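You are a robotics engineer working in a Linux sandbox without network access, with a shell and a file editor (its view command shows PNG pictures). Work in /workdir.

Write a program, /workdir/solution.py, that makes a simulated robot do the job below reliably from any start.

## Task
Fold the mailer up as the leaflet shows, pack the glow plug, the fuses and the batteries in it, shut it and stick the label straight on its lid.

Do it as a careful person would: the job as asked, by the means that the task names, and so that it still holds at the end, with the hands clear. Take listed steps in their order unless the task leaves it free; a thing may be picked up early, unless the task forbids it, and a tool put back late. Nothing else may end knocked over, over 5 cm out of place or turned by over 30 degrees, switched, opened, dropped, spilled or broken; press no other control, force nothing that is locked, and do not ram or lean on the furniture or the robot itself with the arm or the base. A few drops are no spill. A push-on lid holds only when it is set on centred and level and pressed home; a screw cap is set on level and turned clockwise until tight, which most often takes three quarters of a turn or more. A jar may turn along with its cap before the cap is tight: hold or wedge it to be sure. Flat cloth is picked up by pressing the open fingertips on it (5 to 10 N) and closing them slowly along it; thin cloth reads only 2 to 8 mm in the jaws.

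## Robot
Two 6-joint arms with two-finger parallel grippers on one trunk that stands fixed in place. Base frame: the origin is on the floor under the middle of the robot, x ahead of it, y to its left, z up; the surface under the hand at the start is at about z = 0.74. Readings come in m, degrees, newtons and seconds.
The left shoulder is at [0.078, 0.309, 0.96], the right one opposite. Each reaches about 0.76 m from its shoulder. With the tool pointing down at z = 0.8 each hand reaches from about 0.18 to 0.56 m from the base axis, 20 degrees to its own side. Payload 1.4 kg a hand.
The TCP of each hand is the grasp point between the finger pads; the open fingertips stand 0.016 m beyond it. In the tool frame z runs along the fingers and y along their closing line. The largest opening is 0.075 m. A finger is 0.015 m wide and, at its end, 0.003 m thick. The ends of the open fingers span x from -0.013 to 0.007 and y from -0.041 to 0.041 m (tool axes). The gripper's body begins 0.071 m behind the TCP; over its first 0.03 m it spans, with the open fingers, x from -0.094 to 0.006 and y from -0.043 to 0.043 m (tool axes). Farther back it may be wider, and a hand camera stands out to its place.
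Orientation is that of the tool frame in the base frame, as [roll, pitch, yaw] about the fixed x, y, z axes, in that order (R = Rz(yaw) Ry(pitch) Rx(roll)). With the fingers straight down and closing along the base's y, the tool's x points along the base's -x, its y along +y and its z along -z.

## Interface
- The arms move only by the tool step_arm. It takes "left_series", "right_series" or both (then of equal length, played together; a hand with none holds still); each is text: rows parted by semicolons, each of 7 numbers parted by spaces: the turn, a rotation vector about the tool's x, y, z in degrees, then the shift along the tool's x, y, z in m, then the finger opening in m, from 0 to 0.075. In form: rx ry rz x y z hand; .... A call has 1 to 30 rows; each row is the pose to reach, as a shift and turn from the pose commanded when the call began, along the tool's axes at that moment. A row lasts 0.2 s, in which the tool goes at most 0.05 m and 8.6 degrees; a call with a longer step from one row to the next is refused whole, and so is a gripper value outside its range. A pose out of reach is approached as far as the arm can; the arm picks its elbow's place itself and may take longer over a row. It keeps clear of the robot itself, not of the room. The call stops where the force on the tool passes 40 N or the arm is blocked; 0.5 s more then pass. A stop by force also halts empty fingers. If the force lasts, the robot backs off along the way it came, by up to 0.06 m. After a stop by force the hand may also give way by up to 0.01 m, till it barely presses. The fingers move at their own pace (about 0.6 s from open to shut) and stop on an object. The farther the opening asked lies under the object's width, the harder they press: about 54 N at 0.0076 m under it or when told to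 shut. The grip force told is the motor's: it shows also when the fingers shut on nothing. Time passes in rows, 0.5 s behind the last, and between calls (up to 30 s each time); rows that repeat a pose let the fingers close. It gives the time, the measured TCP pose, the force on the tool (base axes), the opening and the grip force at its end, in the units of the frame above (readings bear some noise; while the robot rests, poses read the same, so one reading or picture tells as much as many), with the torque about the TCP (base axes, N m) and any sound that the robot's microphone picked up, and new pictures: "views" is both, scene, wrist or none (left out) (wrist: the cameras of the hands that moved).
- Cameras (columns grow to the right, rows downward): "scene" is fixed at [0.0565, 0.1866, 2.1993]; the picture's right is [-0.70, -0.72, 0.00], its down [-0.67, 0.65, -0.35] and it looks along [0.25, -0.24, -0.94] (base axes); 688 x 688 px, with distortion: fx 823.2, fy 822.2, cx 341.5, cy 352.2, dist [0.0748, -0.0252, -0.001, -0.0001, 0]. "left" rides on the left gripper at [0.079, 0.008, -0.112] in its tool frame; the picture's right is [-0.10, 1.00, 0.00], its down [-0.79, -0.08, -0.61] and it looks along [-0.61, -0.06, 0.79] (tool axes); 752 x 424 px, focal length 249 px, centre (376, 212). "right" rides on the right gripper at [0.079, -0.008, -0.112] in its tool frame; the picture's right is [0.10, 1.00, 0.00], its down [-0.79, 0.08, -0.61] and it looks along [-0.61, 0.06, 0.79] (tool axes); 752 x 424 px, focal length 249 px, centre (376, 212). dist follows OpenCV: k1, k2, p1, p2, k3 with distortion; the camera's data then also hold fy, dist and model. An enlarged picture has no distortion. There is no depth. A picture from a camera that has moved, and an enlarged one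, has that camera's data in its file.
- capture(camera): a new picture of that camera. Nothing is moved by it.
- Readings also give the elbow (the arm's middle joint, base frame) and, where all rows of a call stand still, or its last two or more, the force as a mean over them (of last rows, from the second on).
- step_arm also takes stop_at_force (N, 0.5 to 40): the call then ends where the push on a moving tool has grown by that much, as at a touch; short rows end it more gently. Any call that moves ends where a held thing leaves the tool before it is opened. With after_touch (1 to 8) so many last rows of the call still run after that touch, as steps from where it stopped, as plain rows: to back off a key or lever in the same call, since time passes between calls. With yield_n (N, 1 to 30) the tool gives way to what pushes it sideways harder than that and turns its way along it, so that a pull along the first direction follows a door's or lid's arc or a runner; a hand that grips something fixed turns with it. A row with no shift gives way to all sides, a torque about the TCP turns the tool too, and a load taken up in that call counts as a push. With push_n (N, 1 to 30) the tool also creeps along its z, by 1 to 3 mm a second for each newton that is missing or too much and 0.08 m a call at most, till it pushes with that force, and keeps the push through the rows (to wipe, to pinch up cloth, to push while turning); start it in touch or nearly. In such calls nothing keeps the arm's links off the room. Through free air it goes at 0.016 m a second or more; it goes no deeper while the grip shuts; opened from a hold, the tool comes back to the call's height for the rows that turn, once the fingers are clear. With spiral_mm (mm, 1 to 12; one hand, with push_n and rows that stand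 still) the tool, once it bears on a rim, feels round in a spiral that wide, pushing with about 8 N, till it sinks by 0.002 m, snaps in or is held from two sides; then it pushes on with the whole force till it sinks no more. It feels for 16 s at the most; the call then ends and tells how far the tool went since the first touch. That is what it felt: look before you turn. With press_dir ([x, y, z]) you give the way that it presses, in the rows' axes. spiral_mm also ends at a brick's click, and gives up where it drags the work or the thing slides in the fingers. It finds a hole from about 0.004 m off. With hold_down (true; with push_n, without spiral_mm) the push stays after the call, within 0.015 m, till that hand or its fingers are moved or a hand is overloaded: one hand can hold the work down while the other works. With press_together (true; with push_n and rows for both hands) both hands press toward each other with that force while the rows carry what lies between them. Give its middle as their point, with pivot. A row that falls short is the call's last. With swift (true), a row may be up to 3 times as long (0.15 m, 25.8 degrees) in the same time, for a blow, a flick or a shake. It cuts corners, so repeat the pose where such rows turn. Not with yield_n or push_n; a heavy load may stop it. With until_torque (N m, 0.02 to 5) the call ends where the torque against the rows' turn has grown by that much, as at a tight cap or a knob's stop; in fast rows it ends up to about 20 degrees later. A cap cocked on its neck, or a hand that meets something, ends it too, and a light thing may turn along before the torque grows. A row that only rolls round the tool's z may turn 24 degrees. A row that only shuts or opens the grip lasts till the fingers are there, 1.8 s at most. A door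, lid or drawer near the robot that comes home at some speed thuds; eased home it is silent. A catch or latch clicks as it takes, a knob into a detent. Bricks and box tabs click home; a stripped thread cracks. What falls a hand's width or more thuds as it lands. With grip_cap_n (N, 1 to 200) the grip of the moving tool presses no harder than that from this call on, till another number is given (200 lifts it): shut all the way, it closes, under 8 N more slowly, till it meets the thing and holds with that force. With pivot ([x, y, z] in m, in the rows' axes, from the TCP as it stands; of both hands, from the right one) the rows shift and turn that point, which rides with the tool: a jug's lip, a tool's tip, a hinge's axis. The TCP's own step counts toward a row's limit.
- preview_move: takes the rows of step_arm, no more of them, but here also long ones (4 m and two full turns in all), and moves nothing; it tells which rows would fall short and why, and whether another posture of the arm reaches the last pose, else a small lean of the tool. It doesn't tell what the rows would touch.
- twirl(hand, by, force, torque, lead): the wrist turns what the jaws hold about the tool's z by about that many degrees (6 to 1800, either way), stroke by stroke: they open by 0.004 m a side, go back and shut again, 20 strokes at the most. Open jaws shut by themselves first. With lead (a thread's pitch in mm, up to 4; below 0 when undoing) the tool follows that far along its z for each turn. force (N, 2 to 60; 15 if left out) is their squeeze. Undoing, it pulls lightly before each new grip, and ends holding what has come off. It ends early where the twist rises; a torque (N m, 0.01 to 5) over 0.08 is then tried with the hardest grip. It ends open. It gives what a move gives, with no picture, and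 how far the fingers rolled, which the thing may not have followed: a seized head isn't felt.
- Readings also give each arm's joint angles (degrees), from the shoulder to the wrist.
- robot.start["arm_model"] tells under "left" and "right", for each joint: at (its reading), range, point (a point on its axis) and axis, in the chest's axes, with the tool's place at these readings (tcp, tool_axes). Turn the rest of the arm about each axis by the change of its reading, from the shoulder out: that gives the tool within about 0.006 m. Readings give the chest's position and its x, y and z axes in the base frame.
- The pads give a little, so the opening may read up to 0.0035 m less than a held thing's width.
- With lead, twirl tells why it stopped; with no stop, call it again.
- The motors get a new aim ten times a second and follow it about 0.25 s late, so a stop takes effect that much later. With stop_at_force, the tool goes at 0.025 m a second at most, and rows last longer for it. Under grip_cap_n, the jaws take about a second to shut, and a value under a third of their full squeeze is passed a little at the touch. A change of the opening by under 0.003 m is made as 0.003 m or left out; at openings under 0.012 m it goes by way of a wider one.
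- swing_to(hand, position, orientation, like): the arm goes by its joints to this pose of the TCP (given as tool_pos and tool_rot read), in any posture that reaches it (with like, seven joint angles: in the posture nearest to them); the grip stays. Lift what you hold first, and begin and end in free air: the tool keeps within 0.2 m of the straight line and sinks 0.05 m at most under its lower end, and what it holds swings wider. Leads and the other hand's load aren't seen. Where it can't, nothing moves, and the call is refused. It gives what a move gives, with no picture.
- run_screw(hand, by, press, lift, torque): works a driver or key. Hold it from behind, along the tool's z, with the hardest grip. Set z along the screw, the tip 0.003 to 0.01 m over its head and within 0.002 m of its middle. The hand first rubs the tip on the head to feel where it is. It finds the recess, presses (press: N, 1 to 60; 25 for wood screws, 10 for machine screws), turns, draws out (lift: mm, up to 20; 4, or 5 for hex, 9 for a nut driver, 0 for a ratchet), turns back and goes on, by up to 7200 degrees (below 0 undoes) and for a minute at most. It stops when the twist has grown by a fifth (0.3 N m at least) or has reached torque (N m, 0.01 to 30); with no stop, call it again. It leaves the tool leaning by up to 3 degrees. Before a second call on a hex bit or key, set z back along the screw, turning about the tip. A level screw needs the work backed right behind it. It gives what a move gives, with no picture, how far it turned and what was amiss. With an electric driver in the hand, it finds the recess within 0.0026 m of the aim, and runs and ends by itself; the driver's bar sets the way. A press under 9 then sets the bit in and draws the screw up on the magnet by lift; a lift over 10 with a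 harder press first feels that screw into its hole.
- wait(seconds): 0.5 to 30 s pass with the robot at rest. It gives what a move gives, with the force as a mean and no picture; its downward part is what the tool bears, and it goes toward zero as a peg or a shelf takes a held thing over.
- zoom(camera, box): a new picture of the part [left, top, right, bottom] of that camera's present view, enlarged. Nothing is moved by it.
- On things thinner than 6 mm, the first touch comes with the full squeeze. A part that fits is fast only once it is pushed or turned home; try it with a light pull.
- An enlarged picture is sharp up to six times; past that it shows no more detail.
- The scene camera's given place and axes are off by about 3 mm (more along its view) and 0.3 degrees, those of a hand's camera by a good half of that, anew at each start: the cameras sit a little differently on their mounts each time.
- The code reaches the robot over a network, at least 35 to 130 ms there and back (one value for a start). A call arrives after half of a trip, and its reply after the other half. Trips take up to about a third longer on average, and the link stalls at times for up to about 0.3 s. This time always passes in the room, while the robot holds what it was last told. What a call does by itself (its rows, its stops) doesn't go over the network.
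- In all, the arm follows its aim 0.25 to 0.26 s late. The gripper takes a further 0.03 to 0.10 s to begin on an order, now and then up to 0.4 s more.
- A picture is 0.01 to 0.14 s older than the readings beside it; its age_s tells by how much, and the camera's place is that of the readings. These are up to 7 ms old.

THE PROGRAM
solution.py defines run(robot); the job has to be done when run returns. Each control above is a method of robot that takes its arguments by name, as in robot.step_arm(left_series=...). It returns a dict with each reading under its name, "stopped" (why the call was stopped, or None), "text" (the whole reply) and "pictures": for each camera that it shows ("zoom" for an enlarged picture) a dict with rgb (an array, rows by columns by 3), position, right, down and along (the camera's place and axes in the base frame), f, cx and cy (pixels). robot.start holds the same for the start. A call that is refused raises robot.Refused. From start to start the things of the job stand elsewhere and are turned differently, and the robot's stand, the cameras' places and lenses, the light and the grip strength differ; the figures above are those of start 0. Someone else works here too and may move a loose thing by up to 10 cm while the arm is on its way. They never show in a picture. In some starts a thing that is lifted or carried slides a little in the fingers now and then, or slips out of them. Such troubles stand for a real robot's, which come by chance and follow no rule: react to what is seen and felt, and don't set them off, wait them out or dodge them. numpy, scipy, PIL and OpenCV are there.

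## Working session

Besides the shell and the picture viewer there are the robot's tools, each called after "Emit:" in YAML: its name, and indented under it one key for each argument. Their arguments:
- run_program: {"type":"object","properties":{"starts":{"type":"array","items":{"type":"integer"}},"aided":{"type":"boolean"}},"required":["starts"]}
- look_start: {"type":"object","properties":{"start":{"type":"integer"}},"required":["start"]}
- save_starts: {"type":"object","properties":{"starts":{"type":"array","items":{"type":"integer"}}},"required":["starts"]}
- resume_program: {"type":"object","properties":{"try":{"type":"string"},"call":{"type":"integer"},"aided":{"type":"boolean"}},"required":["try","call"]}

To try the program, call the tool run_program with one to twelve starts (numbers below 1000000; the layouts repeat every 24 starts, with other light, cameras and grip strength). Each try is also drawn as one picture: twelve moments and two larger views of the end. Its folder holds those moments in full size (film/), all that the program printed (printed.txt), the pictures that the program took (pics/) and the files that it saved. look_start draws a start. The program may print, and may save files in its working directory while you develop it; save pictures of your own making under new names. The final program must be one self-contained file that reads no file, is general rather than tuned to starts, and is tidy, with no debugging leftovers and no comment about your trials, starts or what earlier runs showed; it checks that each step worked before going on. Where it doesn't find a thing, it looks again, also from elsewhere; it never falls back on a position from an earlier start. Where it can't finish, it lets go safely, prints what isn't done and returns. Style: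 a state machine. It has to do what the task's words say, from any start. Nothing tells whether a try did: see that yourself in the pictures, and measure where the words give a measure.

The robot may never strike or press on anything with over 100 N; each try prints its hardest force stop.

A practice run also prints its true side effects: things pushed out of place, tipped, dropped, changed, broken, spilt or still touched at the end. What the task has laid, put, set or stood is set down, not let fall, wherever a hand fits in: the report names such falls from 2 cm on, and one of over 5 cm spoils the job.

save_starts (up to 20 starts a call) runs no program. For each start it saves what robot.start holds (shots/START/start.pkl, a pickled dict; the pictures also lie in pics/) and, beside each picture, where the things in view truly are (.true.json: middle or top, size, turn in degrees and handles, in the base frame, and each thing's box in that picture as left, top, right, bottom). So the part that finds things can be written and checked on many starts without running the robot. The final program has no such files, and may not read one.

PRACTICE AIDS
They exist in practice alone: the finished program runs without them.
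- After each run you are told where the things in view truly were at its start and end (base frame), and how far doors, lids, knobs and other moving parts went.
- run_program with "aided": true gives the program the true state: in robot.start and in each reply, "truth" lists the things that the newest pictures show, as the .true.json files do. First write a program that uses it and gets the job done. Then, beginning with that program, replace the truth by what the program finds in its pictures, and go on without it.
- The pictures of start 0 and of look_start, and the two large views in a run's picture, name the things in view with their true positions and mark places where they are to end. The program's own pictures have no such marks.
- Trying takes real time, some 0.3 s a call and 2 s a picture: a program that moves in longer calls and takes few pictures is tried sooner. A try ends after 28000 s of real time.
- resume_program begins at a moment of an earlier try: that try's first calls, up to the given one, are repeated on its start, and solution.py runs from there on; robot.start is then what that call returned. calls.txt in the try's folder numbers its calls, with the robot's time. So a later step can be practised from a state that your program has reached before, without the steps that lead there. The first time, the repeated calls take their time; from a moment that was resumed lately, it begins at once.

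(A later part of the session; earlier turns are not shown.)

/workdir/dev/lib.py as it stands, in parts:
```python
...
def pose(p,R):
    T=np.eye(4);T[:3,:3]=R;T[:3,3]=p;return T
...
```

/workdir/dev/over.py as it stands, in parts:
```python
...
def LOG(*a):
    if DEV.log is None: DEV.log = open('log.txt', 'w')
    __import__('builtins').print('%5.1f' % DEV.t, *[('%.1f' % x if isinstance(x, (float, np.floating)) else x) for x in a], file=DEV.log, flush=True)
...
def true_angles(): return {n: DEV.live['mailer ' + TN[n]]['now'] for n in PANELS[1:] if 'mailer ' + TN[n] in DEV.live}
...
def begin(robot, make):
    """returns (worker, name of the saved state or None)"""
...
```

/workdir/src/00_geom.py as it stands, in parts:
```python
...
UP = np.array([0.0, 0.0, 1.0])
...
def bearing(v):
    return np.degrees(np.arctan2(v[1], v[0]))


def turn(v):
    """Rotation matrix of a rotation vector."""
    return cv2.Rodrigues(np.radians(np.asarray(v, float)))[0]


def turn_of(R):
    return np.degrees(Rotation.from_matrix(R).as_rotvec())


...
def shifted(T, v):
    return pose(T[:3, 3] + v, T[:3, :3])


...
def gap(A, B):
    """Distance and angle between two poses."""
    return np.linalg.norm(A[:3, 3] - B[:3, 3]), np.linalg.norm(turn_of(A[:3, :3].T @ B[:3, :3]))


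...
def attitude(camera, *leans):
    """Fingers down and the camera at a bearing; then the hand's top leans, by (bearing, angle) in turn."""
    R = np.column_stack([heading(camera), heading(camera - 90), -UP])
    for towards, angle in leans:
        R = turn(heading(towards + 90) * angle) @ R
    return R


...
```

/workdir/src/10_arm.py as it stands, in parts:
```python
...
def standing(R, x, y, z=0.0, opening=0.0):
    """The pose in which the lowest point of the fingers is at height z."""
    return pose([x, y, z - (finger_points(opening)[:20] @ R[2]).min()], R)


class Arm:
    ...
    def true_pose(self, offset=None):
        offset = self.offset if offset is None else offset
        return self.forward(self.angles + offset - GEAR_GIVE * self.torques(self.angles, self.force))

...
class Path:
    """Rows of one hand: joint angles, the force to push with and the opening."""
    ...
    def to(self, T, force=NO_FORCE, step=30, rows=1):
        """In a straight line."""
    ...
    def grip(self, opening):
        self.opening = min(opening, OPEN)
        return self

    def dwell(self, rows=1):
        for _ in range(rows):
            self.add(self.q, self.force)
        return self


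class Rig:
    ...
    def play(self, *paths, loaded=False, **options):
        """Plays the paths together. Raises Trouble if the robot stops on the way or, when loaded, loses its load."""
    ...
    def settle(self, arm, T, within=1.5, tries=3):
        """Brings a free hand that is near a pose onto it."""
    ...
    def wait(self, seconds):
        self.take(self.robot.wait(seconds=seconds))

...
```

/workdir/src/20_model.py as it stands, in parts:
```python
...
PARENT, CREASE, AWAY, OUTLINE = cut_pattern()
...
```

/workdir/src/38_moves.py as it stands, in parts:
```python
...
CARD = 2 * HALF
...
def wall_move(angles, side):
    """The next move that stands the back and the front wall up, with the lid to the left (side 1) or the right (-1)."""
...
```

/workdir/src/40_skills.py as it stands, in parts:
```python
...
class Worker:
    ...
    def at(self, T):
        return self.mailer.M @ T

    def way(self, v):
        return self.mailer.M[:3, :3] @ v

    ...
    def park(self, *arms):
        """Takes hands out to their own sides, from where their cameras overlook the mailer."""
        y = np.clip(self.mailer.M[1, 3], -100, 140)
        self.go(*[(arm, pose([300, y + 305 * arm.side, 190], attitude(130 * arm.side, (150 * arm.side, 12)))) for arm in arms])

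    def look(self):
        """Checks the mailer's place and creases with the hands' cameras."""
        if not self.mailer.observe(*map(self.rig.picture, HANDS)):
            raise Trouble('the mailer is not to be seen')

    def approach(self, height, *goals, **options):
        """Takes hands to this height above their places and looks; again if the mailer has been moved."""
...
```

```bash
cd /workdir && cat dev/over.py dev/x9.py dev/x13.py dev/mk.py; cat dev/v.sh
```

```text
# ======== DEV OVERLAY
import os, io, time, pickle, base64, zlib, traceback
np.set_printoptions(precision=1, suppress=True, linewidth=200)
DEV = type('D', (), {})()
DEV.log = None; DEV.n = 0; DEV.t = 0; DEV.truth = {}; DEV.live = {}; DEV.k = 0; DEV.worker = None; DEV.trace = 0; DEV.pics = True; DEV.more = 0; DEV.keys = set(); DEV.keyed = 0
def LOG(*a):
    if DEV.log is None: DEV.log = open('log.txt', 'w')
    __import__('builtins').print('%5.1f' % DEV.t, *[('%.1f' % x if isinstance(x, (float, np.floating)) else x) for x in a], file=DEV.log, flush=True)
def start_number():
    import re
    return int(re.findall(r'start(\d+)', os.getcwd())[-1])
def variant(): return start_number() // 24
def short(n): return ''.join(w[0].upper() if w in ('left', 'right') else w[:2] for w in n.split()).replace('frea', 'F').replace('baea', 'B')
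TN = {'front': 'front wall', 'back': 'back wall', 'lid': 'lid', 'flap': 'tuck flap'}
for _s in ('left ', 'right '):
    TN.update({_s + 'front ear': _s + 'front ear', _s + 'back ear': _s + 'back ear', _s + 'outer': _s + 'outer wall', _s + 'top': _s + 'wall top', _s + 'inner': _s + 'inner wall', _s + 'wing': _s + 'lid wing'})
def true_angles(): return {n: DEV.live['mailer ' + TN[n]]['now'] for n in PANELS[1:] if 'mailer ' + TN[n] in DEV.live}
def fmt(a, lim=1.9): return ' '.join('%s=%.0f' % (short(n), v) for n, v in a.items() if abs(v) > lim)
def true_place():
    m = DEV.live.get('mailer')
    return '' if m is None else '@%.0f,%.0f,%.0f t%.0f' % (m['centre'][0] * 1000, m['centre'][1] * 1000, m['yaw'], m['tilt'])
class Proxy:
    def __init__(s, r): s.r = r; s.start = r.start; s.Refused = r.Refused; s.note(r.start)
    def note(s, x):
        DEV.t = x.get('t', DEV.t)
        if x.get('truth') is not None:
            DEV.live = {t['name']: t for t in x['truth']}; DEV.truth.update(DEV.live)
    def __getattr__(s, n):
        def f(**k):
            t0 = DEV.t; x = getattr(s.r, n)(**k); DEV.n += 1; s.note(x)
            if x.get('stopped'): LOG('STOPPED', x['stopped'])
            new = set(x) - DEV.keys; DEV.keys |= new
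            DEV.keyed = 1
            for line in x.get('text', '').split('\n') if n in ('step_arm', 'swing_to') else ():
                if line.strip() and not line.startswith(('t:', 'left_', 'right_', 'chest', 'stopped')) and 'joints allow' not in line and 'stops so far' not in line and (getattr(DEV, 'alltext', 0) or not re.match(r'(played|ran|all) ', line)): LOG('TEXT', line.replace('out of reach, approached as far as the arm can', 'OOR')[:200], *(['rows', max(len(str(v).split(';')) for v in k.values()), 'in', DEV.t - t0] if 'reach' in line else []))
            if new and DEV.n > 1 and getattr(DEV, 'alltext', 0): LOG('KEYS', {k: x[k] for k in new if k not in ('text', 'pictures', 'truth') and not k.startswith(('left_', 'right_'))})
            return x
        return f
def hull(opening):
    P = [finger_points(opening)[::7]]; w = 46 + opening * .32
    P.append([(x, y, z) for x in np.linspace(-95, 5, 9) for y in np.linspace(-w, w, 8) for z in (-87, -106)])
    P.append([(-45 + 30 * cos(a), 30 * sin(a), z) for a in range(0, 360, 30) for z in range(-110, -240, -15)])
    P.append([(x, y, z) for x in range(0, 101, 14) for y in (-22, 0, 22) for z in (-124, -150)])
    return np.vstack(P)
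def card_gap(X, angles):
    best = (999, '')
    for n, F in panel_frames(angles).items():
        Y = apply(inv(F), X); d = np.hypot(np.maximum(outside(OUTLINE[n], Y), 0), Y[:, 2]).min() - HALF
        best = min(best, (d, n))
    return best
def REP(tag, *arms):
    w = DEV.worker; o = []
    for a in arms:
        o += [a.name[0], w.where(a)[:3, 3], 'aim', (inv(w.mailer.M) @ a.forward(a.aim))[:3, 3], 'F', w.mailer.M[:3, :3].T @ a.felt] + (['w', a.width] if a.width > 1 else [])
    LOG(tag, *o, '|', fmt(true_angles()), true_place())
def TRUE(arm):
    w = DEV.worker; k = w.mailer; p = w.rig.picture(arm.name); A = {**k.angles, **true_angles()}
    C = inv(k.M) @ k.camera(p); mount = inv(arm.forward(arm.angles)) @ p.pose @ pose(k.x[k.MOUNTS[arm.name]])
    g = EdgeFit([View(p, C)], np.diag([8, 8, 8, 3, 3, 3]) ** 2, A, {}, np.zeros(6), [30, 20, 12, 8, 5, 3, 3])
    LOG('      true', (g.views[0].nudged(g.x) @ inv(mount))[:3, 3], g.x[3:6], g.matched, g.missed, fmt(true_angles()))
def TC(*names):
    m = DEV.live.get('mailer') or DEV.truth['mailer']; M = flat_pose(m['centre'][0] * 1000, m['centre'][1] * 1000, m['yaw'])
    for n in names:
        t = DEV.live.get(n); c = None if t is None else np.array(t['centre']) * 1000 - UP * 740
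        LOG('  truly', n, *([] if t is None else [c, 'in mailer', apply(inv(M), c), wrap(t['yaw'] - m['yaw']), 'tilt', t['tilt']]))
def SNAP(r=170, p=None):
    w = DEV.worker
    if not DEV.pics: return
    pic = DEV.scene; p = w.mailer.M[:3, 3] + UP * 40 if p is None else p
    u = pic.pixels(p, pic.pose); r = r * pic.focal[0] / np.linalg.norm(p - pic.pose[:3, 3])
    w.rig.robot.zoom(camera='scene', box=[int(max(0, u[0] - r)), int(max(0, u[1] - r)), int(min(688, u[0] + r)), int(min(688, u[1] + r))])
_observe = Tracker.observe
def observe(self, *pictures):
    if not getattr(DEV, 'dry', 0):
        os.makedirs('obs', exist_ok=True); b = io.BytesIO()
        Pk(b).dump((self, [({k: getattr(p, k) for k in ('camera', 'focal', 'centre', 'distortion', 'pose')}, cv2.imencode('.png', p.rgb)[1]) for p in pictures], DEV.live))
        open('obs/%03d.pkl' % (DEV.k + 1), 'wb').write(b.getvalue())
    before = self.x[24:27].copy(); A = dict(self.angles); t0 = time.time(); ok = _observe(self, *pictures); f = self.last_fit; DEV.k += 1
    for p in pictures:
        if p.camera == 'scene': DEV.scene = Picture.__new__(Picture); DEV.scene.__dict__ = {k: getattr(p, k) for k in ('pose', 'focal', 'centre', 'distortion')}
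    T = true_angles(); d = self.x[24:27] - before
    LOG('  see%d' % DEV.k, ''.join(p.camera[0] for p in pictures), 'ok' if ok else 'FAIL', '%d/%d' % (f.matched, f.missed), 'd%.0f,%.0f,%.0f' % tuple(d), *([f.x[:f.n], time.time() - t0] if DEV.more else []),
        *['%s=%.0f(%s)' % (short(n), f.angles[n], '%.0f' % T[n] if n in T else '') for n in A if abs(f.angles[n] - A[n]) > 2 or abs(f.angles[n] - T.get(n, f.angles[n])) > 3])
    os.makedirs('fit', exist_ok=True); cv2.imwrite('fit/%03d.jpg' % DEV.k, drawfit(pictures, f))
    return ok
def drawfit(pictures, f):
    I = [p.rgb[..., ::-1].copy() for p in pictures]
    for u, g, s, h, n in zip(*f.marks): cv2.circle(I[n], tuple(np.round(u).astype(int).tolist()), 1, ((0, 255, 0) if s else (255, 200, 0)) if g else ((128, 128, 128) if h else (0, 0, 255) if s else (255, 0, 255)), -1)
    return np.hstack([cv2.resize(i, (i.shape[1] * I[0].shape[0] // i.shape[0], I[0].shape[0])) for i in I])
Tracker.observe = observe
_play = Rig.play
def play(self, *paths, **options):
    from scipy.spatial import cKDTree
    w = DEV.worker; n = max(len(p.rows) for p in paths); worst = [(999, 0), (999, 0, ''), (999, 0)]
    for p in paths: p.dwell(n - len(p.rows))
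    for i in range(n):
        H = {a.name: apply(a.forward(a.aim), hull(a.opening)) for a in self.arms.values()}
        for p in paths:
            H[p.arm.name] = X = p.arm.body(p.arm.forward(p.rows[i][0]), hull(p.rows[i][2]))
            body = X[np.r_[hull(p.rows[i][2])[:, 2] < -45, [True] * len(WRIST_POINTS)]]; d, name = card_gap(apply(inv(w.mailer.M), body), w.mailer.angles)
            worst[1] = min(worst[1], (d, i, p.arm.name[0] + ':' + name), (body[:, 2].min(), i, 'table'))
            worst[2] = min(worst[2], (shelf_distance(X), i))
        H = {a.name: a.body(a.command, hull(a.opening)) for a in self.arms.values()}
        for p in paths:
            q, f = p.rows[i][:2]; H[p.arm.name] = p.arm.body(p.arm.forward(q - p.arm.offset + (SERVO_GIVE + GEAR_GIVE) * p.arm.torques(q, f)), hull(p.rows[i][2]))
        worst[0] = min(worst[0], (cKDTree(H['left']).query(H['right'])[0].min(), i))
    if worst[0][0] < 24: LOG('   !hands %.0f row %d/%d' % (*worst[0], n))
    if worst[1][0] < 1 and __import__('sys')._getframe(1).f_code.co_name not in ('haul', 'squeeze', 'draw_down'): LOG('   !card %.0f row %d %s' % worst[1], n)
    if worst[2][0] < 10: LOG('   !shelf %.0f row %d' % worst[2])
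    if not DEV.trace: return _play(self, *paths, **options)
    first, step = DEV.trace; DEV.trace = 0; first = first % n
    cuts = sorted({0, n, *range(first, n, step)})
    for a, b in zip(cuts, cuts[1:]):
        part = []
        for p in paths:
            q = Path(p.arm); q.rows = p.rows[a:b]; part.append(q)
        _play(self, *part, **options); REP('    r%d' % b, *[p.arm for p in paths])
        if getattr(DEV, 'cam', 0): TRUE(self.arms[DEV.cam])
Rig.play = play
class Pk(pickle.Pickler):
    def persistent_id(s, o):
        if isinstance(o, type) and globals().get(o.__name__) is o and o.__name__ != 'Rotation': return ('c', o.__name__)
        if isinstance(o, Proxy): return ('robot',)
        if type(o).__name__ == 'EdgeFit': return ('none',)
class Un(pickle.Unpickler):
    def persistent_load(s, p): return globals()[p[1]] if p[0] == 'c' else DEV.robot if p[0] == 'robot' else None
def SAVE(name):
    b = io.BytesIO(); Pk(b).dump((name, DEV.worker, DEV.n, DEV.k, DEV.scene.__dict__, DEV.truth))
    open('state_%d_%d_%s.pkl' % (start_number(), round(DEV.t * 10), name), 'wb').write(b.getvalue())
STATES = {}
def begin(robot, make):
    """returns (worker, name of the saved state or None)"""
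    DEV.robot = Proxy(robot)
    if DEV.t > 0.5:
        key = min((k for k in STATES if k[0] == start_number()), key=lambda k: abs(k[1] - DEV.t * 10))
        name, DEV.worker, DEV.n, DEV.k, sc, tr = Un(io.BytesIO(zlib.decompress(base64.b64decode(STATES[key])))).load()
        DEV.scene = Picture.__new__(Picture); DEV.scene.__dict__ = sc; DEV.truth = {**tr, **DEV.truth}; LOG('resumed', key, name)
        for k, v in make(DEV.robot).__dict__.items() if 'arm_model' in robot.start else (): DEV.worker.__dict__.setdefault(k, v)
        DEV.worker.rig.__dict__.setdefault('clicks', 0); w = DEV.worker
        if not hasattr(w, 'things'): w.cartons, w.label = goods(), Label(); w.things = w.cartons + [w.label]
        for a in w.rig.arms.values(): a.__dict__.setdefault('shape', HAND_POINTS)
        return DEV.worker, name
    DEV.worker = make(DEV.robot)
    return DEV.worker, None
def print(*a): LOG('PRINT', *a)
def run(robot):
    try: experiment(robot)
    except Exception: LOG('TRACE', [(f.name, f.lineno) for f in traceback.extract_tb(__import__('sys').exc_info()[2])], traceback.format_exc().strip().split('\n')[-1])
_step=Job.step
def step(self,state):
    n=DEV.n;t=time.time();A=dict(self.angles);new=_step(self,state)
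    if DEV.n>n or getattr(DEV,'dry',0) and state!='take_stock' and time.time()-t>1:
        DEV.states=getattr(DEV,'states',0)+1;M=self.mailer.M;T=true_angles()
        LOG('--',state,*(['>',new] if new!='take_stock' else []),'|',*['%s=%.0f%s'%(short(k),v,'(%.0f)'%T[k] if k in T else '') for k,v in self.angles.items() if abs(v-A[k])>3 or abs(v-T.get(k,v))>6],'@%.0f,%.0f,%.0f'%(M[0,3],M[1,3],bearing(M[:3,0])),*([true_place()] if T else []),'c%d'%(DEV.n+DEV.snap))
        if not getattr(DEV,'dry',0):
            if DEV.snap: SNAP(230)
            SAVE('%s%d'%(new,DEV.n))
    return 'done' if new in DEV.stop else new
Job.step=step;DEV.stop=();DEV.snap=True
def experiment(robot):
    w,name=begin(robot,Job)
    if name: Job.survey=lambda self:name.rstrip('0123456789')
    w.run()
def experiment(robot):
    w,name=begin(robot,Job)
    move=wall_move(w.angles,w.side);panel=move.bend.panel
    arm,holder=w.hand[move.sign],w.hand[-move.sign];camera=90+90*w.side;x=-35*w.side
    away=AWAY[panel];out=bearing(away);edge=away*(OUTLINE[panel]@away[:2]).max()+np.array([x,0,0]);L=np.linalg.norm((edge-CREASE[panel])*[0,1,0])
    R0=attitude(camera)
    w.approach(80,(holder,move.held),(arm,pose(edge+away*12+UP*60,R0)))
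    w.hold(holder,move.held,24,away*6)
    def ang(): return true_angles().get(panel,-99)
    def attempt(mode,lean,N,rows,down=3.5,T=6.5):
        R=attitude(camera,(out,lean));opening=0 if mode=='outer' else 74 if lean<8 else 40
        side=R[:,1]*np.sign(R[:,1]@away)
        def at(a,gapp=0):
            p=edge+away*(L*cos(a)-L+gapp)+UP*L*sin(a)
            return w.at(pose(p+(side*3 if mode=='outer' else -side*opening/2)+UP*max(0,sin(lean))*(6 if mode=='outer' else 3),R))
        A=w.way(away)
        w.rig.play(Path(arm).grip(opening).to(shifted(at(0,12),UP*25),rows=4).to(shifted(at(0,12),UP*10)).to(at(0,12),-UP*down,rows=2).to(at(0),-UP*down-A*N,rows=4).dwell())
        e=(arm.true_pose()-at(0))[:3,3];F=arm.felt.copy();z0=arm.true_pose()[2,3];e2=np.clip(e,-6,6)
        w.rig.play(Path(arm).to(shifted(at(12),e2),-A*N*cos(12)+UP*(T*.75-N*sin(12)),rows=rows).dwell())
        a=ang();z=arm.true_pose()[2,3]-z0;F2=arm.felt.copy();d=(arm.true_pose()-at(0))[:3,3]@A
        LOG(mode,'lean',lean,'N',N,'rows',rows,'| e %.0f %.0f F %.0f %.0f'%(e@A,e[2],F@A,F[2]),'| ang',a,'edge',L*sin(a),'z',z,'d %.0f F %.0f %.0f'%(d,F2@A,F2[2]),'OK' if a>3 else '')
        w.rig.play(Path(arm).to(arm.true_pose(),rows=3).to(shifted(at(0,14),UP*25),rows=2))
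        if ang()>.25:
            P=w.at(standing(R0,*(edge-away*10)[:2],CARD))
            w.rig.play(Path(arm).grip(0).to(shifted(P,UP*25),rows=3).to(P,-UP*12,rows=3).dwell(4).to(shifted(P,UP*25),rows=2))
            if ang()>.25: LOG('   left',ang())
    for v in [('outer',1,14,2),('outer',1,14,10),('outer',1,22,3),('outer',8,14,3),('outer',-6,14,3),('outer',14,14,3),('pad',4,14,3),('pad',12,14,3),('pad',22,14,3),
              ('pad',4,22,3),('pad',12,22,3),('pad',12,14,10),('pad',12,8,3),('outer',8,22,10),('outer',1,8,3),('outer',1,14,2)]:
        try: attempt(*v)
        except Trouble as t: LOG(v,t);break
# usage: mk.py exp.py [run:statename ...]   builds solution.py from src + overlay + exp, embedding saved states
import sys,glob,zlib,base64,os
s=''.join(open(f).read() for f in sorted(glob.glob('/workdir/src/*.py')))
if len(sys.argv)>1:
    s+=open('/workdir/dev/over.py').read()+open('/workdir/dev/'+sys.argv[1]).read()
    for a in sys.argv[2:]:
        r,n=a.split(':')
        for f in sorted(glob.glob('/workdir/runs/%s_*/state_%s*_%s.pkl'%(r.split('@')[0].zfill(3),''.join(r.split('@')[1:]),n))):
            _,st,t,_=os.path.basename(f).split('_',3);d=os.path.dirname(f)
            s+='STATES[(%s,%s)]=%r\n'%(st,t,base64.b64encode(zlib.compress(open(f,'rb').read())))
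            print(os.path.basename(d),os.path.basename(f))
else: s=''.join(l for l in s.splitlines(True) if not l.strip().startswith(('LOG(','REP(')))
open('/workdir/solution.py','w').write(s);compile(s,'solution.py','exec')
#!/bin/bash
# v.sh RUN START from to [grep-v pattern]
f=/workdir/runs/$(printf %03d $((10#$1)))_start$2/log.txt
awk -v a=$3 -v b=$4 '$1>=a && $1<=b' $f | grep -v "spot \|PRINT Not\| site \|${5:-xxxx}" | sed -E 's/array\(//g; s/\]\)/]/g; s/ +/ /g; s/\[ /[/g; s/ \]/]/g; s/([0-9])\.[0-9]?([] ,])/\1\2/g' | cut -c1-${W:-200}
```

```bash
cd /workdir && cat src/30_vision.py
```

```text
# ---------------------------------------------------------------- pictures

class Picture:
    """One picture with its camera's data, and the colour measures that tell card from the rest."""

    def __init__(self, data, camera):
        self.camera = camera
        self.rgb = np.asarray(data['rgb'])
        self.size = np.array(self.rgb.shape[1::-1])
        self.focal = np.array([data['f'], data.get('fy', data['f'])])
        self.centre = np.array([data['cx'], data['cy']]) - 0.5
        self.distortion = data.get('dist')
        self.pose = pose(np.array(data['position']) * 1000 - UP * TABLE_Z,
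                         rigid([data['right'], data['down'], data['along']]))
        self.log = np.log(cv2.GaussianBlur(self.rgb.astype(np.float32), (0, 0), 0.8) + 10)
        self.light = self.log.mean(2)
        self.warmth = self.log[..., 0] - self.log[..., 2]
        counts, edges = np.histogram(self.warmth[self.light > 4.2], np.arange(-0.4, 0.4, 0.02))
        self.card_warmth = edges[counts.argmax()] + 0.25
        self.dark = 3.8 if camera == 'scene' else np.median(self.light[300:380, 320:430]) + 0.35

    def pixels(self, X, C):
        """Where points appear to a camera whose pose, in the points' frame, is C."""
        Y = (X - C[:3, 3]) @ C[:3, :3]
        x = Y[..., :2] / np.maximum(Y[..., 2:], 1)
        if self.distortion is not None:
            k1, k2, p1, p2, k3 = self.distortion
            r, a, b = np.minimum((x * x).sum(-1, keepdims=True), 1), x[..., :1], x[..., 1:]
            x = x * (1 + k1 * r + k2 * r ** 2 + k3 * r ** 3) + np.concatenate(
                [2 * p1 * a * b + p2 * (r + 2 * a * a), p1 * (r + 2 * b * b) + 2 * p2 * a * b], -1)
        return x * self.focal + self.centre

    def is_card(self):
        green = (self.log[..., 0] - self.log[..., 1]) / np.maximum(self.warmth, 0.01)
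        return (self.warmth > self.card_warmth) & (self.warmth < self.card_warmth + 0.75) & (green < 0.6) & (self.light > 3.8)

    def shows(self, U, border=3):
        return ((U > border) & (U < self.size - 1 - border)).all(-1)

    @staticmethod
    def sample(layer, U):
        return map_coordinates(layer, [U[..., 1], U[..., 0]], order=1, mode='nearest')


def edge_places(angles, chosen, faces):
    """Edge samples in the mailer's frame, on the given faces of the card, and their panels' axes."""
    frames = panel_frames(angles)
    F = np.array([frames[name] for name in PANELS])[EDGE_PANEL[chosen]]
    local = EDGE_POINT[chosen] + np.outer(faces, UP * HALF)
    return np.einsum('nij,nj->ni', F[:, :3, :3], local) + F[:, :3, 3], F[:, :3, :3]


def edges_in_view(picture, C, angles):
    """The edge samples a camera sees: number, face, pixel, outward normal, and whether no card lies behind."""
    eye, frames = C[:3, 3], panel_frames(angles)
    X, R = edge_places(angles, slice(None), np.zeros(len(EDGE_PANEL)))
    distance = np.linalg.norm(eye - X, axis=1)
    facing = ((eye - X) * R[:, :, 2]).sum(1) / distance
    faces = np.sign(facing)
    X = X + faces[:, None] * HALF * R[:, :, 2]
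    U = picture.pixels(X, C)
    along = picture.pixels(X + np.einsum('nij,nj->ni', R, EDGE_TANGENT), C) - U
    out = picture.pixels(X + np.einsum('nij,nj->ni', R, EDGE_OUT), C) - U
    length = np.linalg.norm(along, axis=1) + 1e-9
    N = np.c_[along[:, 1], -along[:, 0]] / length[:, None]
    N *= np.sign((N * out).sum(1))[:, None]
    folded = np.array([abs(angles.get(name, 0)) > 35 for name in PANELS])[EDGE_PANEL]
    seen = np.flatnonzero(((X - eye) @ C[:3, 2] > 25) & picture.shows(U) & (abs(facing) > 0.08)
                          & (length * distance > 0.25 * picture.focal[0]) & (folded | ~EDGE_IS_CREASE))
    seen = seen[(1 - card_met(frames, eye, X[seen], EDGE_PANEL[seen])[0]) * distance[seen] < 1.5]
    beyond = X[seen] + (N[seen] @ C[:3, :2].T) * (3.5 + distance[seen, None] / picture.focal[0])
    return seen, faces[seen], U[seen], N[seen], card_met(frames, eye, beyond)[1] < 0


def edge_candidates(picture, U, N, rim, reach):
    """Along each normal: where edges lie, how strong they are, and whether a hand hides the place."""
    s = np.arange(-reach - 1.5, reach + 1.6, 0.5)
    line = U[:, None] + s[None, :, None] * N[:, None]
    warmth, light = picture.sample(picture.warmth, line), picture.sample(picture.light, line)
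    card = (warmth > picture.card_warmth) & (light > 3.4)
    rim_step = (warmth[:, :-4] - warmth[:, 4:]) * card[:, :-4]
    inner_step = 2 * abs(light[:, :-4] - light[:, 4:]) * card[:, :-4]
    step = np.where(rim[:, None], rim_step, inner_step)
    before, middle, after = step[:, :-2], step[:, 1:-1], step[:, 2:]
    peak = (middle >= before) & (middle > after) & (middle > 0.12)
    place = s[3:-3] + 0.25 * (before - after) / np.minimum(before - 2 * middle + after, -1e-6)
    hidden = ((light < picture.dark) & ~card)[:, abs(s) < 4].any(1)
    return np.where(peak, place, 0), peak * np.minimum(middle / 0.25, 1), hidden


class View:
    """A picture and the pose that its camera is thought to have in the mailer's frame."""

    def __init__(self, picture, C):
        self.picture, self.C = picture, C
        self.pivot = np.zeros(3) if picture.camera == 'scene' else C[:3, 3] + 150 * C[:3, 2]

    def nudged(self, x):
        R = turn(x[3:6])
        return pose(self.pivot + R @ (self.C[:3, 3] - self.pivot) + x[:3], R @ self.C[:3, :3])

    def nudge_to(self, C):
        D = C @ inv(self.C)
        return np.r_[apply(D, self.pivot) - self.pivot, turn_of(D[:3, :3])]


class EdgeFit:
    """Fits the cameras' poses in the mailer's frame, and the loose creases' angles, to the edges in pictures."""

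    def __init__(self, views, spread, angles, loose, nudges, reaches):
        self.views, self.first_angles, self.loose, self.n = views, angles, dict(loose), len(spread)
        self.x = np.r_[nudges, np.zeros(len(loose))]
        self.prior = np.diag(np.r_[np.zeros(self.n), [1 / loose[name] ** 2 for name in self.loose]])
        self.prior[:self.n, :self.n] = np.linalg.inv(spread)
        for reach in reaches:
            self.improve(reach)
        self.angles = self.angles_at(self.x[self.n:])
        self.merit = self.matched - self.missed - self.x @ self.prior @ self.x

    def angles_at(self, changes):
        return {**self.first_angles, **{name: self.first_angles[name] + c for name, c in zip(self.loose, changes)}}

    def evidence(self, number, reach):
        """For the edges in one view: their Jacobian, which are rims, and what the picture has near them."""
        view, columns = self.views[number], np.r_[6 * number:6 * number + 6, self.n:len(self.x)]
        x = self.x[columns]
        edges = edges_in_view(view.picture, view.nudged(x), self.angles_at(x[6:]))
        seen, faces, U, N, rim = [part[edges[-1] | (reach <= 12)] for part in edges]

        def offsets(x):
            X = edge_places(self.angles_at(x[6:]), seen, faces)[0]
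            return ((view.picture.pixels(X, view.nudged(x)) - U) * N).sum(1)

        J = np.zeros((len(seen), len(self.x)))
        J[:, columns] = slope(offsets, x)
        return (J, rim, *edge_candidates(view.picture, U, N, rim, reach), EDGE_PANEL[seen], U, np.full(len(U), number))

    def improve(self, reach):
        parts = zip(*[self.evidence(number, reach) for number in range(len(self.views))])
        J, rim, place, strength, hidden, panel, U, number = map(np.concatenate, parts)
        change, each = np.zeros(len(self.x)), np.arange(len(J))
        for scale in reach * np.array([0.7, 0.5, 0.4, 0.3, 0.3]):
            score = strength / (1 + ((place - (J @ change)[:, None]) / scale) ** 2) ** 2
            best = score.argmax(1)
            weight = score[each, best] * np.where(rim, 1, 0.5) / (4 * scale ** 2 + 1)
            H = J.T @ (J * weight[:, None]) + self.prior
            change = np.linalg.solve(H, J.T @ (weight * place[each, best]) - self.prior @ self.x)
        self.x = self.x + change
        self.covariance = np.linalg.inv(H)
        good = (strength[each, best] > 0) & (abs(place[each, best] - J @ change) < 1.5)
        bad = ~good & ~hidden & rim
        self.matched, self.missed = int(good.sum()), int(bad.sum())
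        self.astray = [name for n, name in enumerate(PANELS) if bad[panel == n].sum() > 10 + (good & rim)[panel == n].sum()]
        self.marks = U, good, rim, hidden, number


# ---------------------------------------------------------------- what is known

UNSURE = 10     # a crease's doubt from which on any angle is tried for it


def shapes(name):
    """The angles that are worth trying for a crease, and for a side's three creases together."""
    side, _, part = name.partition(' ')
    if part == 'outer':
        return [{side + ' outer': outer, side + ' top': top, side + ' inner': inner} for outer, top, inner in
                ((0, 14, 0), (18, 16, 4), (35, 20, 8), (52, 22, 10), (52, 38, 40), (52, 38, 68), (72, 45, 50), (90, 50, 50), (90, 88, 92))]
    return [] if part in ('top', 'inner') else [{name: angle} for angle in range(0, 111, 10)]


class Tracker:
    """A Kalman filter on the arms' joint offsets, the cameras' mounts and the mailer's place; and its creases."""

    OFFSETS = {'left': slice(0, 6), 'right': slice(9, 15)}
    MOUNTS = {'left': slice(6, 9), 'right': slice(15, 18)}
    SCENE, PLACE = slice(18, 24), slice(24, 27)
    MEANS = {'left': slice(27, 33), 'right': slice(33, 39)}     # about these the offsets vary with the posture
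    VARIATION = 0.9
    UNMODELLED = np.array([1.0, 1.0, 1.0, 0.25, 0.25, 0.25])
    SURPRISE = np.diag(([1.0] * 6 + [0] * 3) * 2 + [0] * 6 + [6, 6, 2] + [0] * 12) ** 2

    def __init__(self, rig):
        self.rig = rig
        self.x = np.zeros(39)
        self.P = np.diag(([0] * 6 + [1.2] * 3) * 2 + [3, 3, 5, 0.3, 0.3, 0.3, 100, 100, 30] + [1.2, 1.2, 1.5, 2, 2, 2] * 2) ** 2
        for name in HANDS:
            self.drift(name, 0)
        self.angles = {name: 0.0 for name in PANELS[1:]}
        self.doubt = {name: 0.0 for name in PANELS[1:]}
        self.fixed = set()      # the creases that are locked
        self.postures = {name: arm.angles for name, arm in rig.arms.items()}

    @property
    def M(self):
        return flat_pose(*self.x[self.PLACE])

    def place(self, x, y, yaw, shift=10, twist=3):
        """The mailer is now about here."""
        self.x[self.PLACE] = x, y, yaw
        self.P[self.PLACE, :] = self.P[:, self.PLACE] = 0
        self.disturb(shift, twist)

    def follow(self, spot, place, twist):
        """A spot of the mailer has been taken to this place, and the mailer turned by this much."""
        yaw = self.x[self.PLACE][2] + twist
        self.place(*(place - turn(UP * yaw) @ spot)[:2], yaw)

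    def disturb(self, shift, twist):
        self.P[self.PLACE, self.PLACE] += np.diag([shift, shift, twist]) ** 2

    def drift(self, name, kept):
        """An arm has moved: its offsets keep only this share of their difference from their means."""
        joints, F = self.OFFSETS[name], np.eye(len(self.x))
        F[joints, joints], F[joints, self.MEANS[name]] = np.eye(6) * kept, np.eye(6) * (1 - kept)
        self.x, self.P = F @ self.x, F @ self.P @ F.T
        self.P[joints, joints] += np.eye(6) * (1 - kept ** 2) * self.VARIATION ** 2

    def camera(self, picture, x=None):
        """The true pose of the camera that has just taken this picture."""
        x = self.x if x is None else x
        if picture.camera == 'scene':
            error = x[self.SCENE]
            return picture.pose @ pose(error[:3], turn(error[3:]))
        arm = self.rig.arms[picture.camera]
        mount = inv(arm.forward(arm.angles)) @ picture.pose
        return arm.true_pose(x[self.OFFSETS[arm.name]]) @ mount @ pose(x[self.MOUNTS[arm.name]])

    def search(self, picture, middle, span, twist):
        """The place (x, y, yaw) within these bounds at which the mailer's shape covers the most card."""
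        C = self.camera(picture)
        frames = panel_frames(self.angles)
        X, R = edge_places(self.angles, slice(None, None, 5), np.zeros(len(EDGE_PANEL[::5])))
        out = np.einsum('nij,nj->ni', R, EDGE_OUT[::5])
        bare = card_met(frames, apply(inv(self.M), C[:3, 3]), X + 12 * out)[1] < 0
        points = np.vstack([X - 12 * out, (X + 12 * out)[bare]])
        weights = np.r_[np.ones(len(X)), -np.ones(bare.sum())]
        card = np.where(picture.is_card(), 1, -0.4).astype(np.float32)

        def best(middle, span, twist, step):
            blur = 0.4 * step * picture.focal[0] / np.linalg.norm(C[:3, 3] - [*middle[:2], 0])
            layer = cv2.copyMakeBorder(cv2.GaussianBlur(card, (0, 0), blur), 1, 1, 1, 1, cv2.BORDER_CONSTANT, 0)
            steps = np.arange(-span, span + 1, step)
            places = np.array([(middle[0] + x, middle[1] + y, 0) for x in steps for y in steps])
            found = []
            for yaw in middle[2] + np.arange(-twist, twist + 1, step / 2):
                U = picture.pixels(places[:, None] + points @ turn(UP * yaw).T, C)
                U = np.clip(U + 1.5, 0, picture.size + 1).astype(int)
                scores = layer[U[..., 1], U[..., 0]] @ weights
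                found.append((scores.max(), *places[scores.argmax(), :2], yaw))
            return sorted(found, reverse=True)

        return max(best(rough[1:], 18, 9, 6)[0] for rough in best(middle, span, twist, 20)[:5])[1:]

    def expect(self, angles, doubt):
        """These creases have been bent, to about these angles."""
        for name in set(angles) - self.fixed:
            self.angles[name], self.doubt[name] = angles[name], max(doubt, self.doubt[name])

    def know(self, angles, doubt):
        """These creases are held at these angles; without any doubt, for good."""
        self.angles.update(angles)
        self.doubt.update(dict.fromkeys(angles, doubt))
        self.fixed.update(angles if doubt == 0 else ())

    def fit(self, pictures):
        """The best fit of the mailer to pictures, near where it is thought to be, and the filter's state after it."""
        def relative(picture, x):
            return inv(flat_pose(*x[self.PLACE])) @ self.camera(picture, x)

        views = [View(picture, relative(picture, self.x)) for picture in pictures]
        J = slope(lambda x: np.concatenate([view.nudge_to(relative(view.picture, x)) for view in views]), self.x)
        loose = {name: max(doubt, 3) for name, doubt in self.doubt.items()
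                 if name not in self.fixed and (doubt > 1.5 or abs(self.angles[name]) > 8)}
        guesses = []
        for P, reaches, odds in ((self.P, [12], 15), (self.P + self.SURPRISE, [30, 20, 12], 0), (self.P + self.SURPRISE, [12], 0)):
            spread = J @ P @ J.T + np.diag(np.tile(self.UNMODELLED, len(views)) ** 2)
            fit = EdgeFit(views, spread, self.angles, loose, np.zeros(len(J)), reaches + [8, 5, 3, 3])
            guesses.append((fit.merit + odds, fit, P, spread))
        _, fit, P, spread = max(guesses, key=lambda guess: guess[0])
        for name in PANELS[1:]:
            if name in loose and (loose[name] >= UNSURE or name in fit.astray and fit.matched > fit.missed):
                for shape in shapes(name):
                    if max(abs(angle - fit.angles[crease]) for crease, angle in shape.items()) > 5:
                        loose.update({crease: max(6, loose.get(crease, 0)) for crease in shape})
                        other = EdgeFit(views, spread, {**fit.angles, **shape}, loose, fit.x[:fit.n], [8, 8, 5, 3, 3])
                        fit = other if other.merit > fit.merit + 8 and other.matched > fit.matched + 4 else fit
        gain = P @ J.T @ np.linalg.inv(spread)
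        return fit, self.x + gain @ fit.x[:fit.n], P - gain @ (spread - fit.covariance[:fit.n, :fit.n]) @ gain.T

    def observe(self, *pictures):
        """Fits the mailer to pictures just taken, seeks it if it is not where it was, and tells whether it was found."""
        for name in [picture.camera for picture in pictures if picture.camera in HANDS]:
            now = self.rig.arms[name].angles
            moved, self.postures[name] = abs(now - self.postures[name]), now
            self.drift(name, 1 / np.hypot(1, 0.11 + 0.014 * moved + 0.009 * moved.max()))
        known = self.x.copy(), self.P.copy()
        fit, x, P = self.fit(pictures)
        for camera in ('scene',) + HANDS:
            if fit.missed > 0.25 * fit.matched:
                self.place(*self.search(self.rig.picture(camera), known[0][self.PLACE], 120, 90), 8, 3)
                other = self.fit(pictures)
                fit, x, P = other if other[0].merit > fit.merit + 30 else (fit, x, P)
        self.last_fit = fit
        if fit.matched < 50 or fit.missed > 0.45 * fit.matched:
            self.x, self.P = known
            return False
        self.x, self.P = x, P
        self.angles.update(fit.angles)
        for (name, doubt), variance in zip(fit.loose.items(), fit.covariance.diagonal()[fit.n:]):
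            self.doubt[name] = min(doubt, 3 * variance ** 0.5 + 0.2 * doubt)
        for name, arm in self.rig.arms.items():
            change = self.x[self.OFFSETS[name]] - arm.offset
            arm.offset, arm.aim = arm.offset + change, arm.aim + change
        return True
```

```bash
cd /workdir && cat > dev/x14.py <<'EOF'
def experiment(robot):
    w,name=begin(robot,Job)
    move=wall_move(w.angles,w.side);panel=move.bend.panel
    arm,holder=w.hand[move.sign],w.hand[-move.sign];camera=90+90*w.side;x=0
    away=AWAY[panel];out=bearing(away);edge=away*(OUTLINE[panel]@away[:2]).max()+np.array([-30*w.side,0,0]);L=np.linalg.norm((edge-CREASE[panel])*[0,1,0])
    R0=attitude(camera)
    w.park(holder)
    def ang(): return true_angles().get(panel,-99)
    def attempt(G,P,delta,rows,top=16,g=5,over=4):
        R=attitude(camera,(out,2.1+delta));T0=pose(edge+away*(g-37.5)+UP*CARD/2,R)
        w.approach(50,(arm,T0)) if arm.true_pose()[2,3]>70 or gap(arm.true_pose(),w.at(T0))[0]>90 else (w.rig.play(Path(arm).to(w.at(shifted(T0,UP*50)))),w.look())
        A=w.way(away);T0=w.at(T0)
        w.rig.play(Path(arm).grip(75).to(shifted(T0,UP*10),rows=3));w.rig.settle(arm,shifted(T0,UP*10),1.5)
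        w1=75-g-over
        w.rig.play(Path(arm).to(T0,-UP*3).to(T0,-UP*7,rows=2).grip(w1).dwell(3).to(T0,-UP*P,rows=2).dwell(),grip_cap_n=30)
        H=arm.true_pose();e=(H-T0)[:3,3];F=arm.felt.copy();wa=arm.width;rot=turn_of(H[:3,:3]@T0[:3,:3].T)@np.cross(UP,A)
        pivot=H[:3,3]-A*(arm.width/2+1.5)+UP*1.4;H=pose(H[:3,3],T0[:3,:3])
        path=Path(arm).grip(w1-5).dwell(2)
        for a in np.linspace(0,top+delta+P*.2,rows+1)[1:]:
            Q=turn(np.cross(A,UP)*a);path.to(pose(pivot+Q@(H[:3,3]-pivot),Q@H[:3,:3]),-UP*P)
        w.rig.play(path.dwell(),grip_cap_n=G)
        a=ang();H2=arm.true_pose();F2=arm.felt.copy();rot2=-turn_of(H2[:3,:3]@H[:3,:3].T)@np.cross(UP,A)+rot
        w.rig.wait(1)
        LOG('G',G,'P',P,'d',delta,'rows',rows,'| e %.0f %.0f rot %.1f F %.0f %.0f w %.1f'%(e@A,e[2],rot,F@A,F[2],wa),'| ang',a,ang(),'rot %.1f w %.1f F %.0f %.0f'%(rot2,arm.width,F2@A,F2[2]),'OK' if a>3 else '')
        w.rig.play(Path(arm).to(H,-UP*4,rows=3).grip(75).dwell(2).to(shifted(T0,UP*25),rows=2),grip_cap_n=200)
        if ang()>.25:
            Pp=w.at(standing(R0,*(edge-away*10)[:2],CARD))
            w.rig.play(Path(arm).grip(0).to(shifted(Pp,UP*25),rows=3).to(Pp,-UP*12,rows=3).dwell(4).to(shifted(Pp,UP*25),rows=2))
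            if ang()>.25: LOG('   left',ang())
    for v in [(12,18,2,3),(8,18,2,3),(18,22,2,3),(12,18,0,3),(12,18,4,3),(12,18,2,8),(30,12,2,3),(30,18,2,3),(6,14,2,3),(12,18,2,3)]:
        try: attempt(*v)
        except Trouble as t: LOG(v,t);break
EOF
python3 dev/mk.py x14.py 56@24:take_stock105 56@28:take_stock89 56@34:take_stock72
```

```text
056_start24 state_24_1273_take_stock105.pkl
056_start28 state_28_1179_take_stock89.pkl
056_start34 state_34_872_take_stock72.pkl
```

Emit:
resume_program:
  try: "056_start24"
  call: 105
  aided: true

```text
start 24: the program ran to its end; ended at 235 s after 68 calls; force stops 1, the hardest at 40 N; side effects: order mailer front is still touched; picture: runs/061_start24/film.png
truly, at the start (base frame, m): mailer middle [0.489, -0.136, 0.741], turned -125.0 degrees; glow plug middle [0.439, 0.194, 0.749], turned -45.0 degrees; mailer inside top [0.493, -0.139, 0.743], turned -125.0 degrees; fuses middle [0.422, 0.079, 0.748], turned 117.0 degrees; batteries middle [0.548, 0.236, 0.748], turned -57.0 degrees; label middle [0.449, -0.469, 0.815], turned -60.0 degrees; mailer right front ear middle [0.355, -0.182, 0.741], turned to -0.0 degrees (shut 90.0, open 0.0); mailer right wall top middle [0.401, -0.263, 0.741], turned to 0.0 degrees (shut 90.0, open 0.0); mailer right inner wall middle [0.382, -0.289, 0.741], turned to 0.0 degrees (shut 90.0, open 0.0); mailer right outer wall middle [0.419, -0.237, 0.741], turned to -0.0 degrees (shut 90.0, open 0.0); mailer front wall middle [0.42, -0.087, 0.741], turned to 0.0 degrees (shut 90.0, open 0.0); mailer right back ear middle [0.493, -0.279, 0.741], turned to 0.0 degrees (shut 90.0, open 0.0); mailer back wall middle [0.56, -0.185, 0.741], turned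 to -0.0 degrees (shut 90.0, open 0.0); mailer left front ear middle [0.486, 0.006, 0.741], turned to -0.0 degrees (shut 90.0, open 0.0); label feeder middle [0.484, -0.448, 0.777], turned -60.0 degrees; mailer left outer wall middle [0.56, -0.036, 0.741], turned to -0.0 degrees (shut 90.0, open 0.0)
truly, at the end (base frame, m): mailer middle [0.429, -0.002, 0.742], turned -175.0 degrees; glow plug middle [0.459, 0.375, 0.749], turned -44.0 degrees; mailer inside top [0.429, -0.006, 0.744], turned -175.0 degrees; fuses middle [0.367, 0.325, 0.748], turned 118.0 degrees; batteries middle [0.565, 0.275, 0.748], turned -60.0 degrees; label middle [0.449, -0.469, 0.815], turned -60.0 degrees; mailer front wall middle [0.421, 0.083, 0.742], turned to 0.9 degrees (shut 90.0, open 0.0); mailer right front ear middle [0.307, 0.072, 0.742], turned to 1.3 degrees (shut 90.0, open 0.0); mailer right outer wall middle [0.307, -0.013, 0.742], turned to 0.1 degrees (shut 90.0, open 0.0); mailer left front ear middle [0.536, 0.092, 0.742], turned to 1.4 degrees (shut 90.0, open 0.0); mailer right wall top middle [0.274, -0.015, 0.742], turned to -0.0 degrees (shut 90.0, open 0.0); mailer right inner wall middle [0.243, -0.018, 0.742], turned to -0.0 degrees (shut 90.0, open 0.0); mailer left outer wall middle [0.551, 0.008, 0.742], turned to 0.0 degrees (shut 90.0, open 0.0); mailer back wall middle [0.436, -0.087, 0.743], turned to -0.7 degrees (shut 90.0, open 0.0); mailer right back ear middle [0.321, -0.096, 0.743], turned to 0.0 degrees (shut 90.0, open 0.0); mailer left wall top middle [0.583, 0.011, 0.742], turned to -0.0 degrees (shut 90.0, open 0.0)
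truly, parts that move: mailer right front ear turns from 90 (shut) to 0 (open) degrees: -0 at the start, -0 to 1.4 on the way, 1.3 at the end; mailer right wall top turns from 90 (shut) to 0 (open) degrees: 0 at the start, 0 to 0 on the way, -0 at the end; mailer right inner wall turns from 90 (shut) to 0 (open) degrees: 0 at the start, 0 to 0 on the way, -0 at the end; mailer right outer wall turns from 90 (shut) to 0 (open) degrees: -0 at the start, -0 to 0.1 on the way, 0.1 at the end; mailer front wall turns from 90 (shut) to 0 (open) degrees: 0 at the start, 0 to 21.7 on the way, 0.9 at the end; mailer right back ear turns from 90 (shut) to 0 (open) degrees: 0 at the start, 0 to 0.1 on the way, 0 at the end; mailer back wall turns from 90 (shut) to 0 (open) degrees: -0 at the start, -0.7 to -0 on the way, -0.7 at the end; mailer left front ear turns from 90 (shut) to 0 (open) degrees: -0 at the start, -0 to 1.4 on the way, 1.4 at the end
```

```bash
cd /workdir && cat runs/061_*/log.txt | grep -v see | cut -c1-200
```

```text
128.4 resumed (24, 1273) take_stock105
145.5 G 12 P 18 d 2 rows 3 | e 4 -4 rot -1.2 F -0 20 w 65.5 | ang 0.0 0.0 rot 20.6 w 61.6 F 4 16 
160.8 G 8 P 18 d 2 rows 3 | e 4 -4 rot -1.3 F 1 18 w 66.1 | ang 0.0 0.0 rot 19.8 w 61.6 F 4 16 
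173.9 G 18 P 22 d 2 rows 3 | e 3 -5 rot -0.6 F -2 22 w 66.1 | ang 0.0 0.0 rot 21.6 w 59.9 F 3 20 
192.7 G 12 P 18 d 0 rows 3 | e -2 -4 rot 0.0 F 3 16 w 66.4 | ang 21.7 3.7 rot 18.6 w 61.2 F 5 18 OK
198.3    left 3.4
211.0 G 12 P 18 d 4 rows 3 | e 3 -3 rot -1.0 F -0 17 w 65.9 | ang 3.4 3.4 rot 22.4 w 62.3 F 4 15 OK
216.9    left 3.3
229.8 G 12 P 18 d 2 rows 8 | e 4 -5 rot -1.1 F 0 19 w 66.1 | ang 3.4 3.4 rot 19.9 w 60.1 F 6 16 OK
234.5 STOPPED stopped in row 7 (left hand): the force on the tool passed its limit at 40 N (the readings are from after the stop); the commanded pose is now the measured one
234.5 (12, 18, 2, 8) stopped in row 7 (left hand): the force on the tool passed its limit at 40 N (the readings are from after the stop); the commanded pose is now the measured one
```

```bash
cd /workdir && cat > dev/x14.py <<'EOF'
def experiment(robot):
    w,name=begin(robot,Job)
    move=wall_move(w.angles,w.side);panel=move.bend.panel
    arm,holder=w.hand[move.sign],w.hand[-move.sign];camera=90+90*w.side;x=0
    away=AWAY[panel];out=bearing(away);edge=away*(OUTLINE[panel]@away[:2]).max()+np.array([-30*w.side,0,0]);L=np.linalg.norm((edge-CREASE[panel])*[0,1,0])
    R0=attitude(camera)
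    w.park(holder)
    def ang(): return true_angles().get(panel,-99)
    def attempt(G,P,delta,rows,over=5,top=6,g=5):
        R=attitude(camera,(out,2.1+delta));T0=pose(edge+away*(g-37.5)+UP*CARD/2,R)
        w.approach(50,(arm,T0)) if arm.true_pose()[2,3]>70 or gap(arm.true_pose(),w.at(T0))[0]>90 else (w.rig.play(Path(arm).to(w.at(shifted(T0,UP*40)))),w.look())
        A=w.way(away);T0=w.at(T0)
        w.rig.play(Path(arm).grip(75).to(shifted(T0,UP*8),rows=3));w.rig.settle(arm,shifted(T0,UP*8),1.5)
        w1=75-g-over
        w.rig.play(Path(arm).to(T0,-UP*2,rows=2).to(T0,-UP*P,rows=3).dwell())
        H=arm.true_pose();e0=(H-T0)[:3,3];rot0=turn_of(H[:3,:3]@T0[:3,:3].T)@np.cross(UP,A)
        w.rig.play(Path(arm).grip(w1).dwell(3),grip_cap_n=30)
        H=arm.true_pose();e=(H-T0)[:3,3];F=arm.felt.copy();wa=arm.width;rot=turn_of(H[:3,:3]@T0[:3,:3].T)@np.cross(UP,A)
        pivot=H[:3,3]-A*(arm.width/2+1.5)+UP*1.4;H=pose(H[:3,3],T0[:3,:3])
        path=Path(arm).grip(w1-4).dwell(1)
        for a in np.linspace(0,top+delta+P*.2,rows+1)[1:]:
            Q=turn(np.cross(A,UP)*a);path.to(pose(pivot+Q@(H[:3,3]-pivot),Q@H[:3,:3]),-UP*P)
        w.rig.play(path.dwell(),grip_cap_n=G)
        a=ang();H2=arm.true_pose();F2=arm.felt.copy();rot2=-turn_of(H2[:3,:3]@H[:3,:3].T)@np.cross(UP,A)+rot
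        w.rig.wait(1)
        LOG('G',G,'P',P,'d',delta,'rows',rows,'over',over,'| e %.0f>%.0f %.0f rot %.1f>%.1f F %.0f %.0f w %.1f'%(e0@A,e@A,e[2],rot0,rot,F@A,F[2],wa),'| ang',a,ang(),'rot %.1f w %.1f F %.0f %.0f'%(rot2,arm.width,F2@A,F2[2]),'OK' if a>3 else '')
        w.rig.play(Path(arm).to(H,-UP*4,rows=3).grip(75).dwell(2).to(shifted(T0,UP*25),rows=2),grip_cap_n=200)
        if ang()>.25: LOG('   left',ang())
    for v in [(12,18,0,2),(8,18,0,2),(18,22,0,2),(12,18,1,2),(12,18,-1,2),(12,18,0,8),(30,12,0,2),(30,18,0,2),(6,14,0,2),(12,18,0,2,9),(12,22,1,2,9),(12,22,-1,2,9),(12,18,2,2,9),(12,18,-2,2,9)]:
        try: attempt(*v)
        except Trouble as t: LOG(v,t);break
EOF
python3 dev/mk.py x14.py 56@24:take_stock105 56@28:take_stock89 56@34:take_stock72
```

```text
056_start24 state_24_1273_take_stock105.pkl
056_start28 state_28_1179_take_stock89.pkl
056_start34 state_34_872_take_stock72.pkl
```

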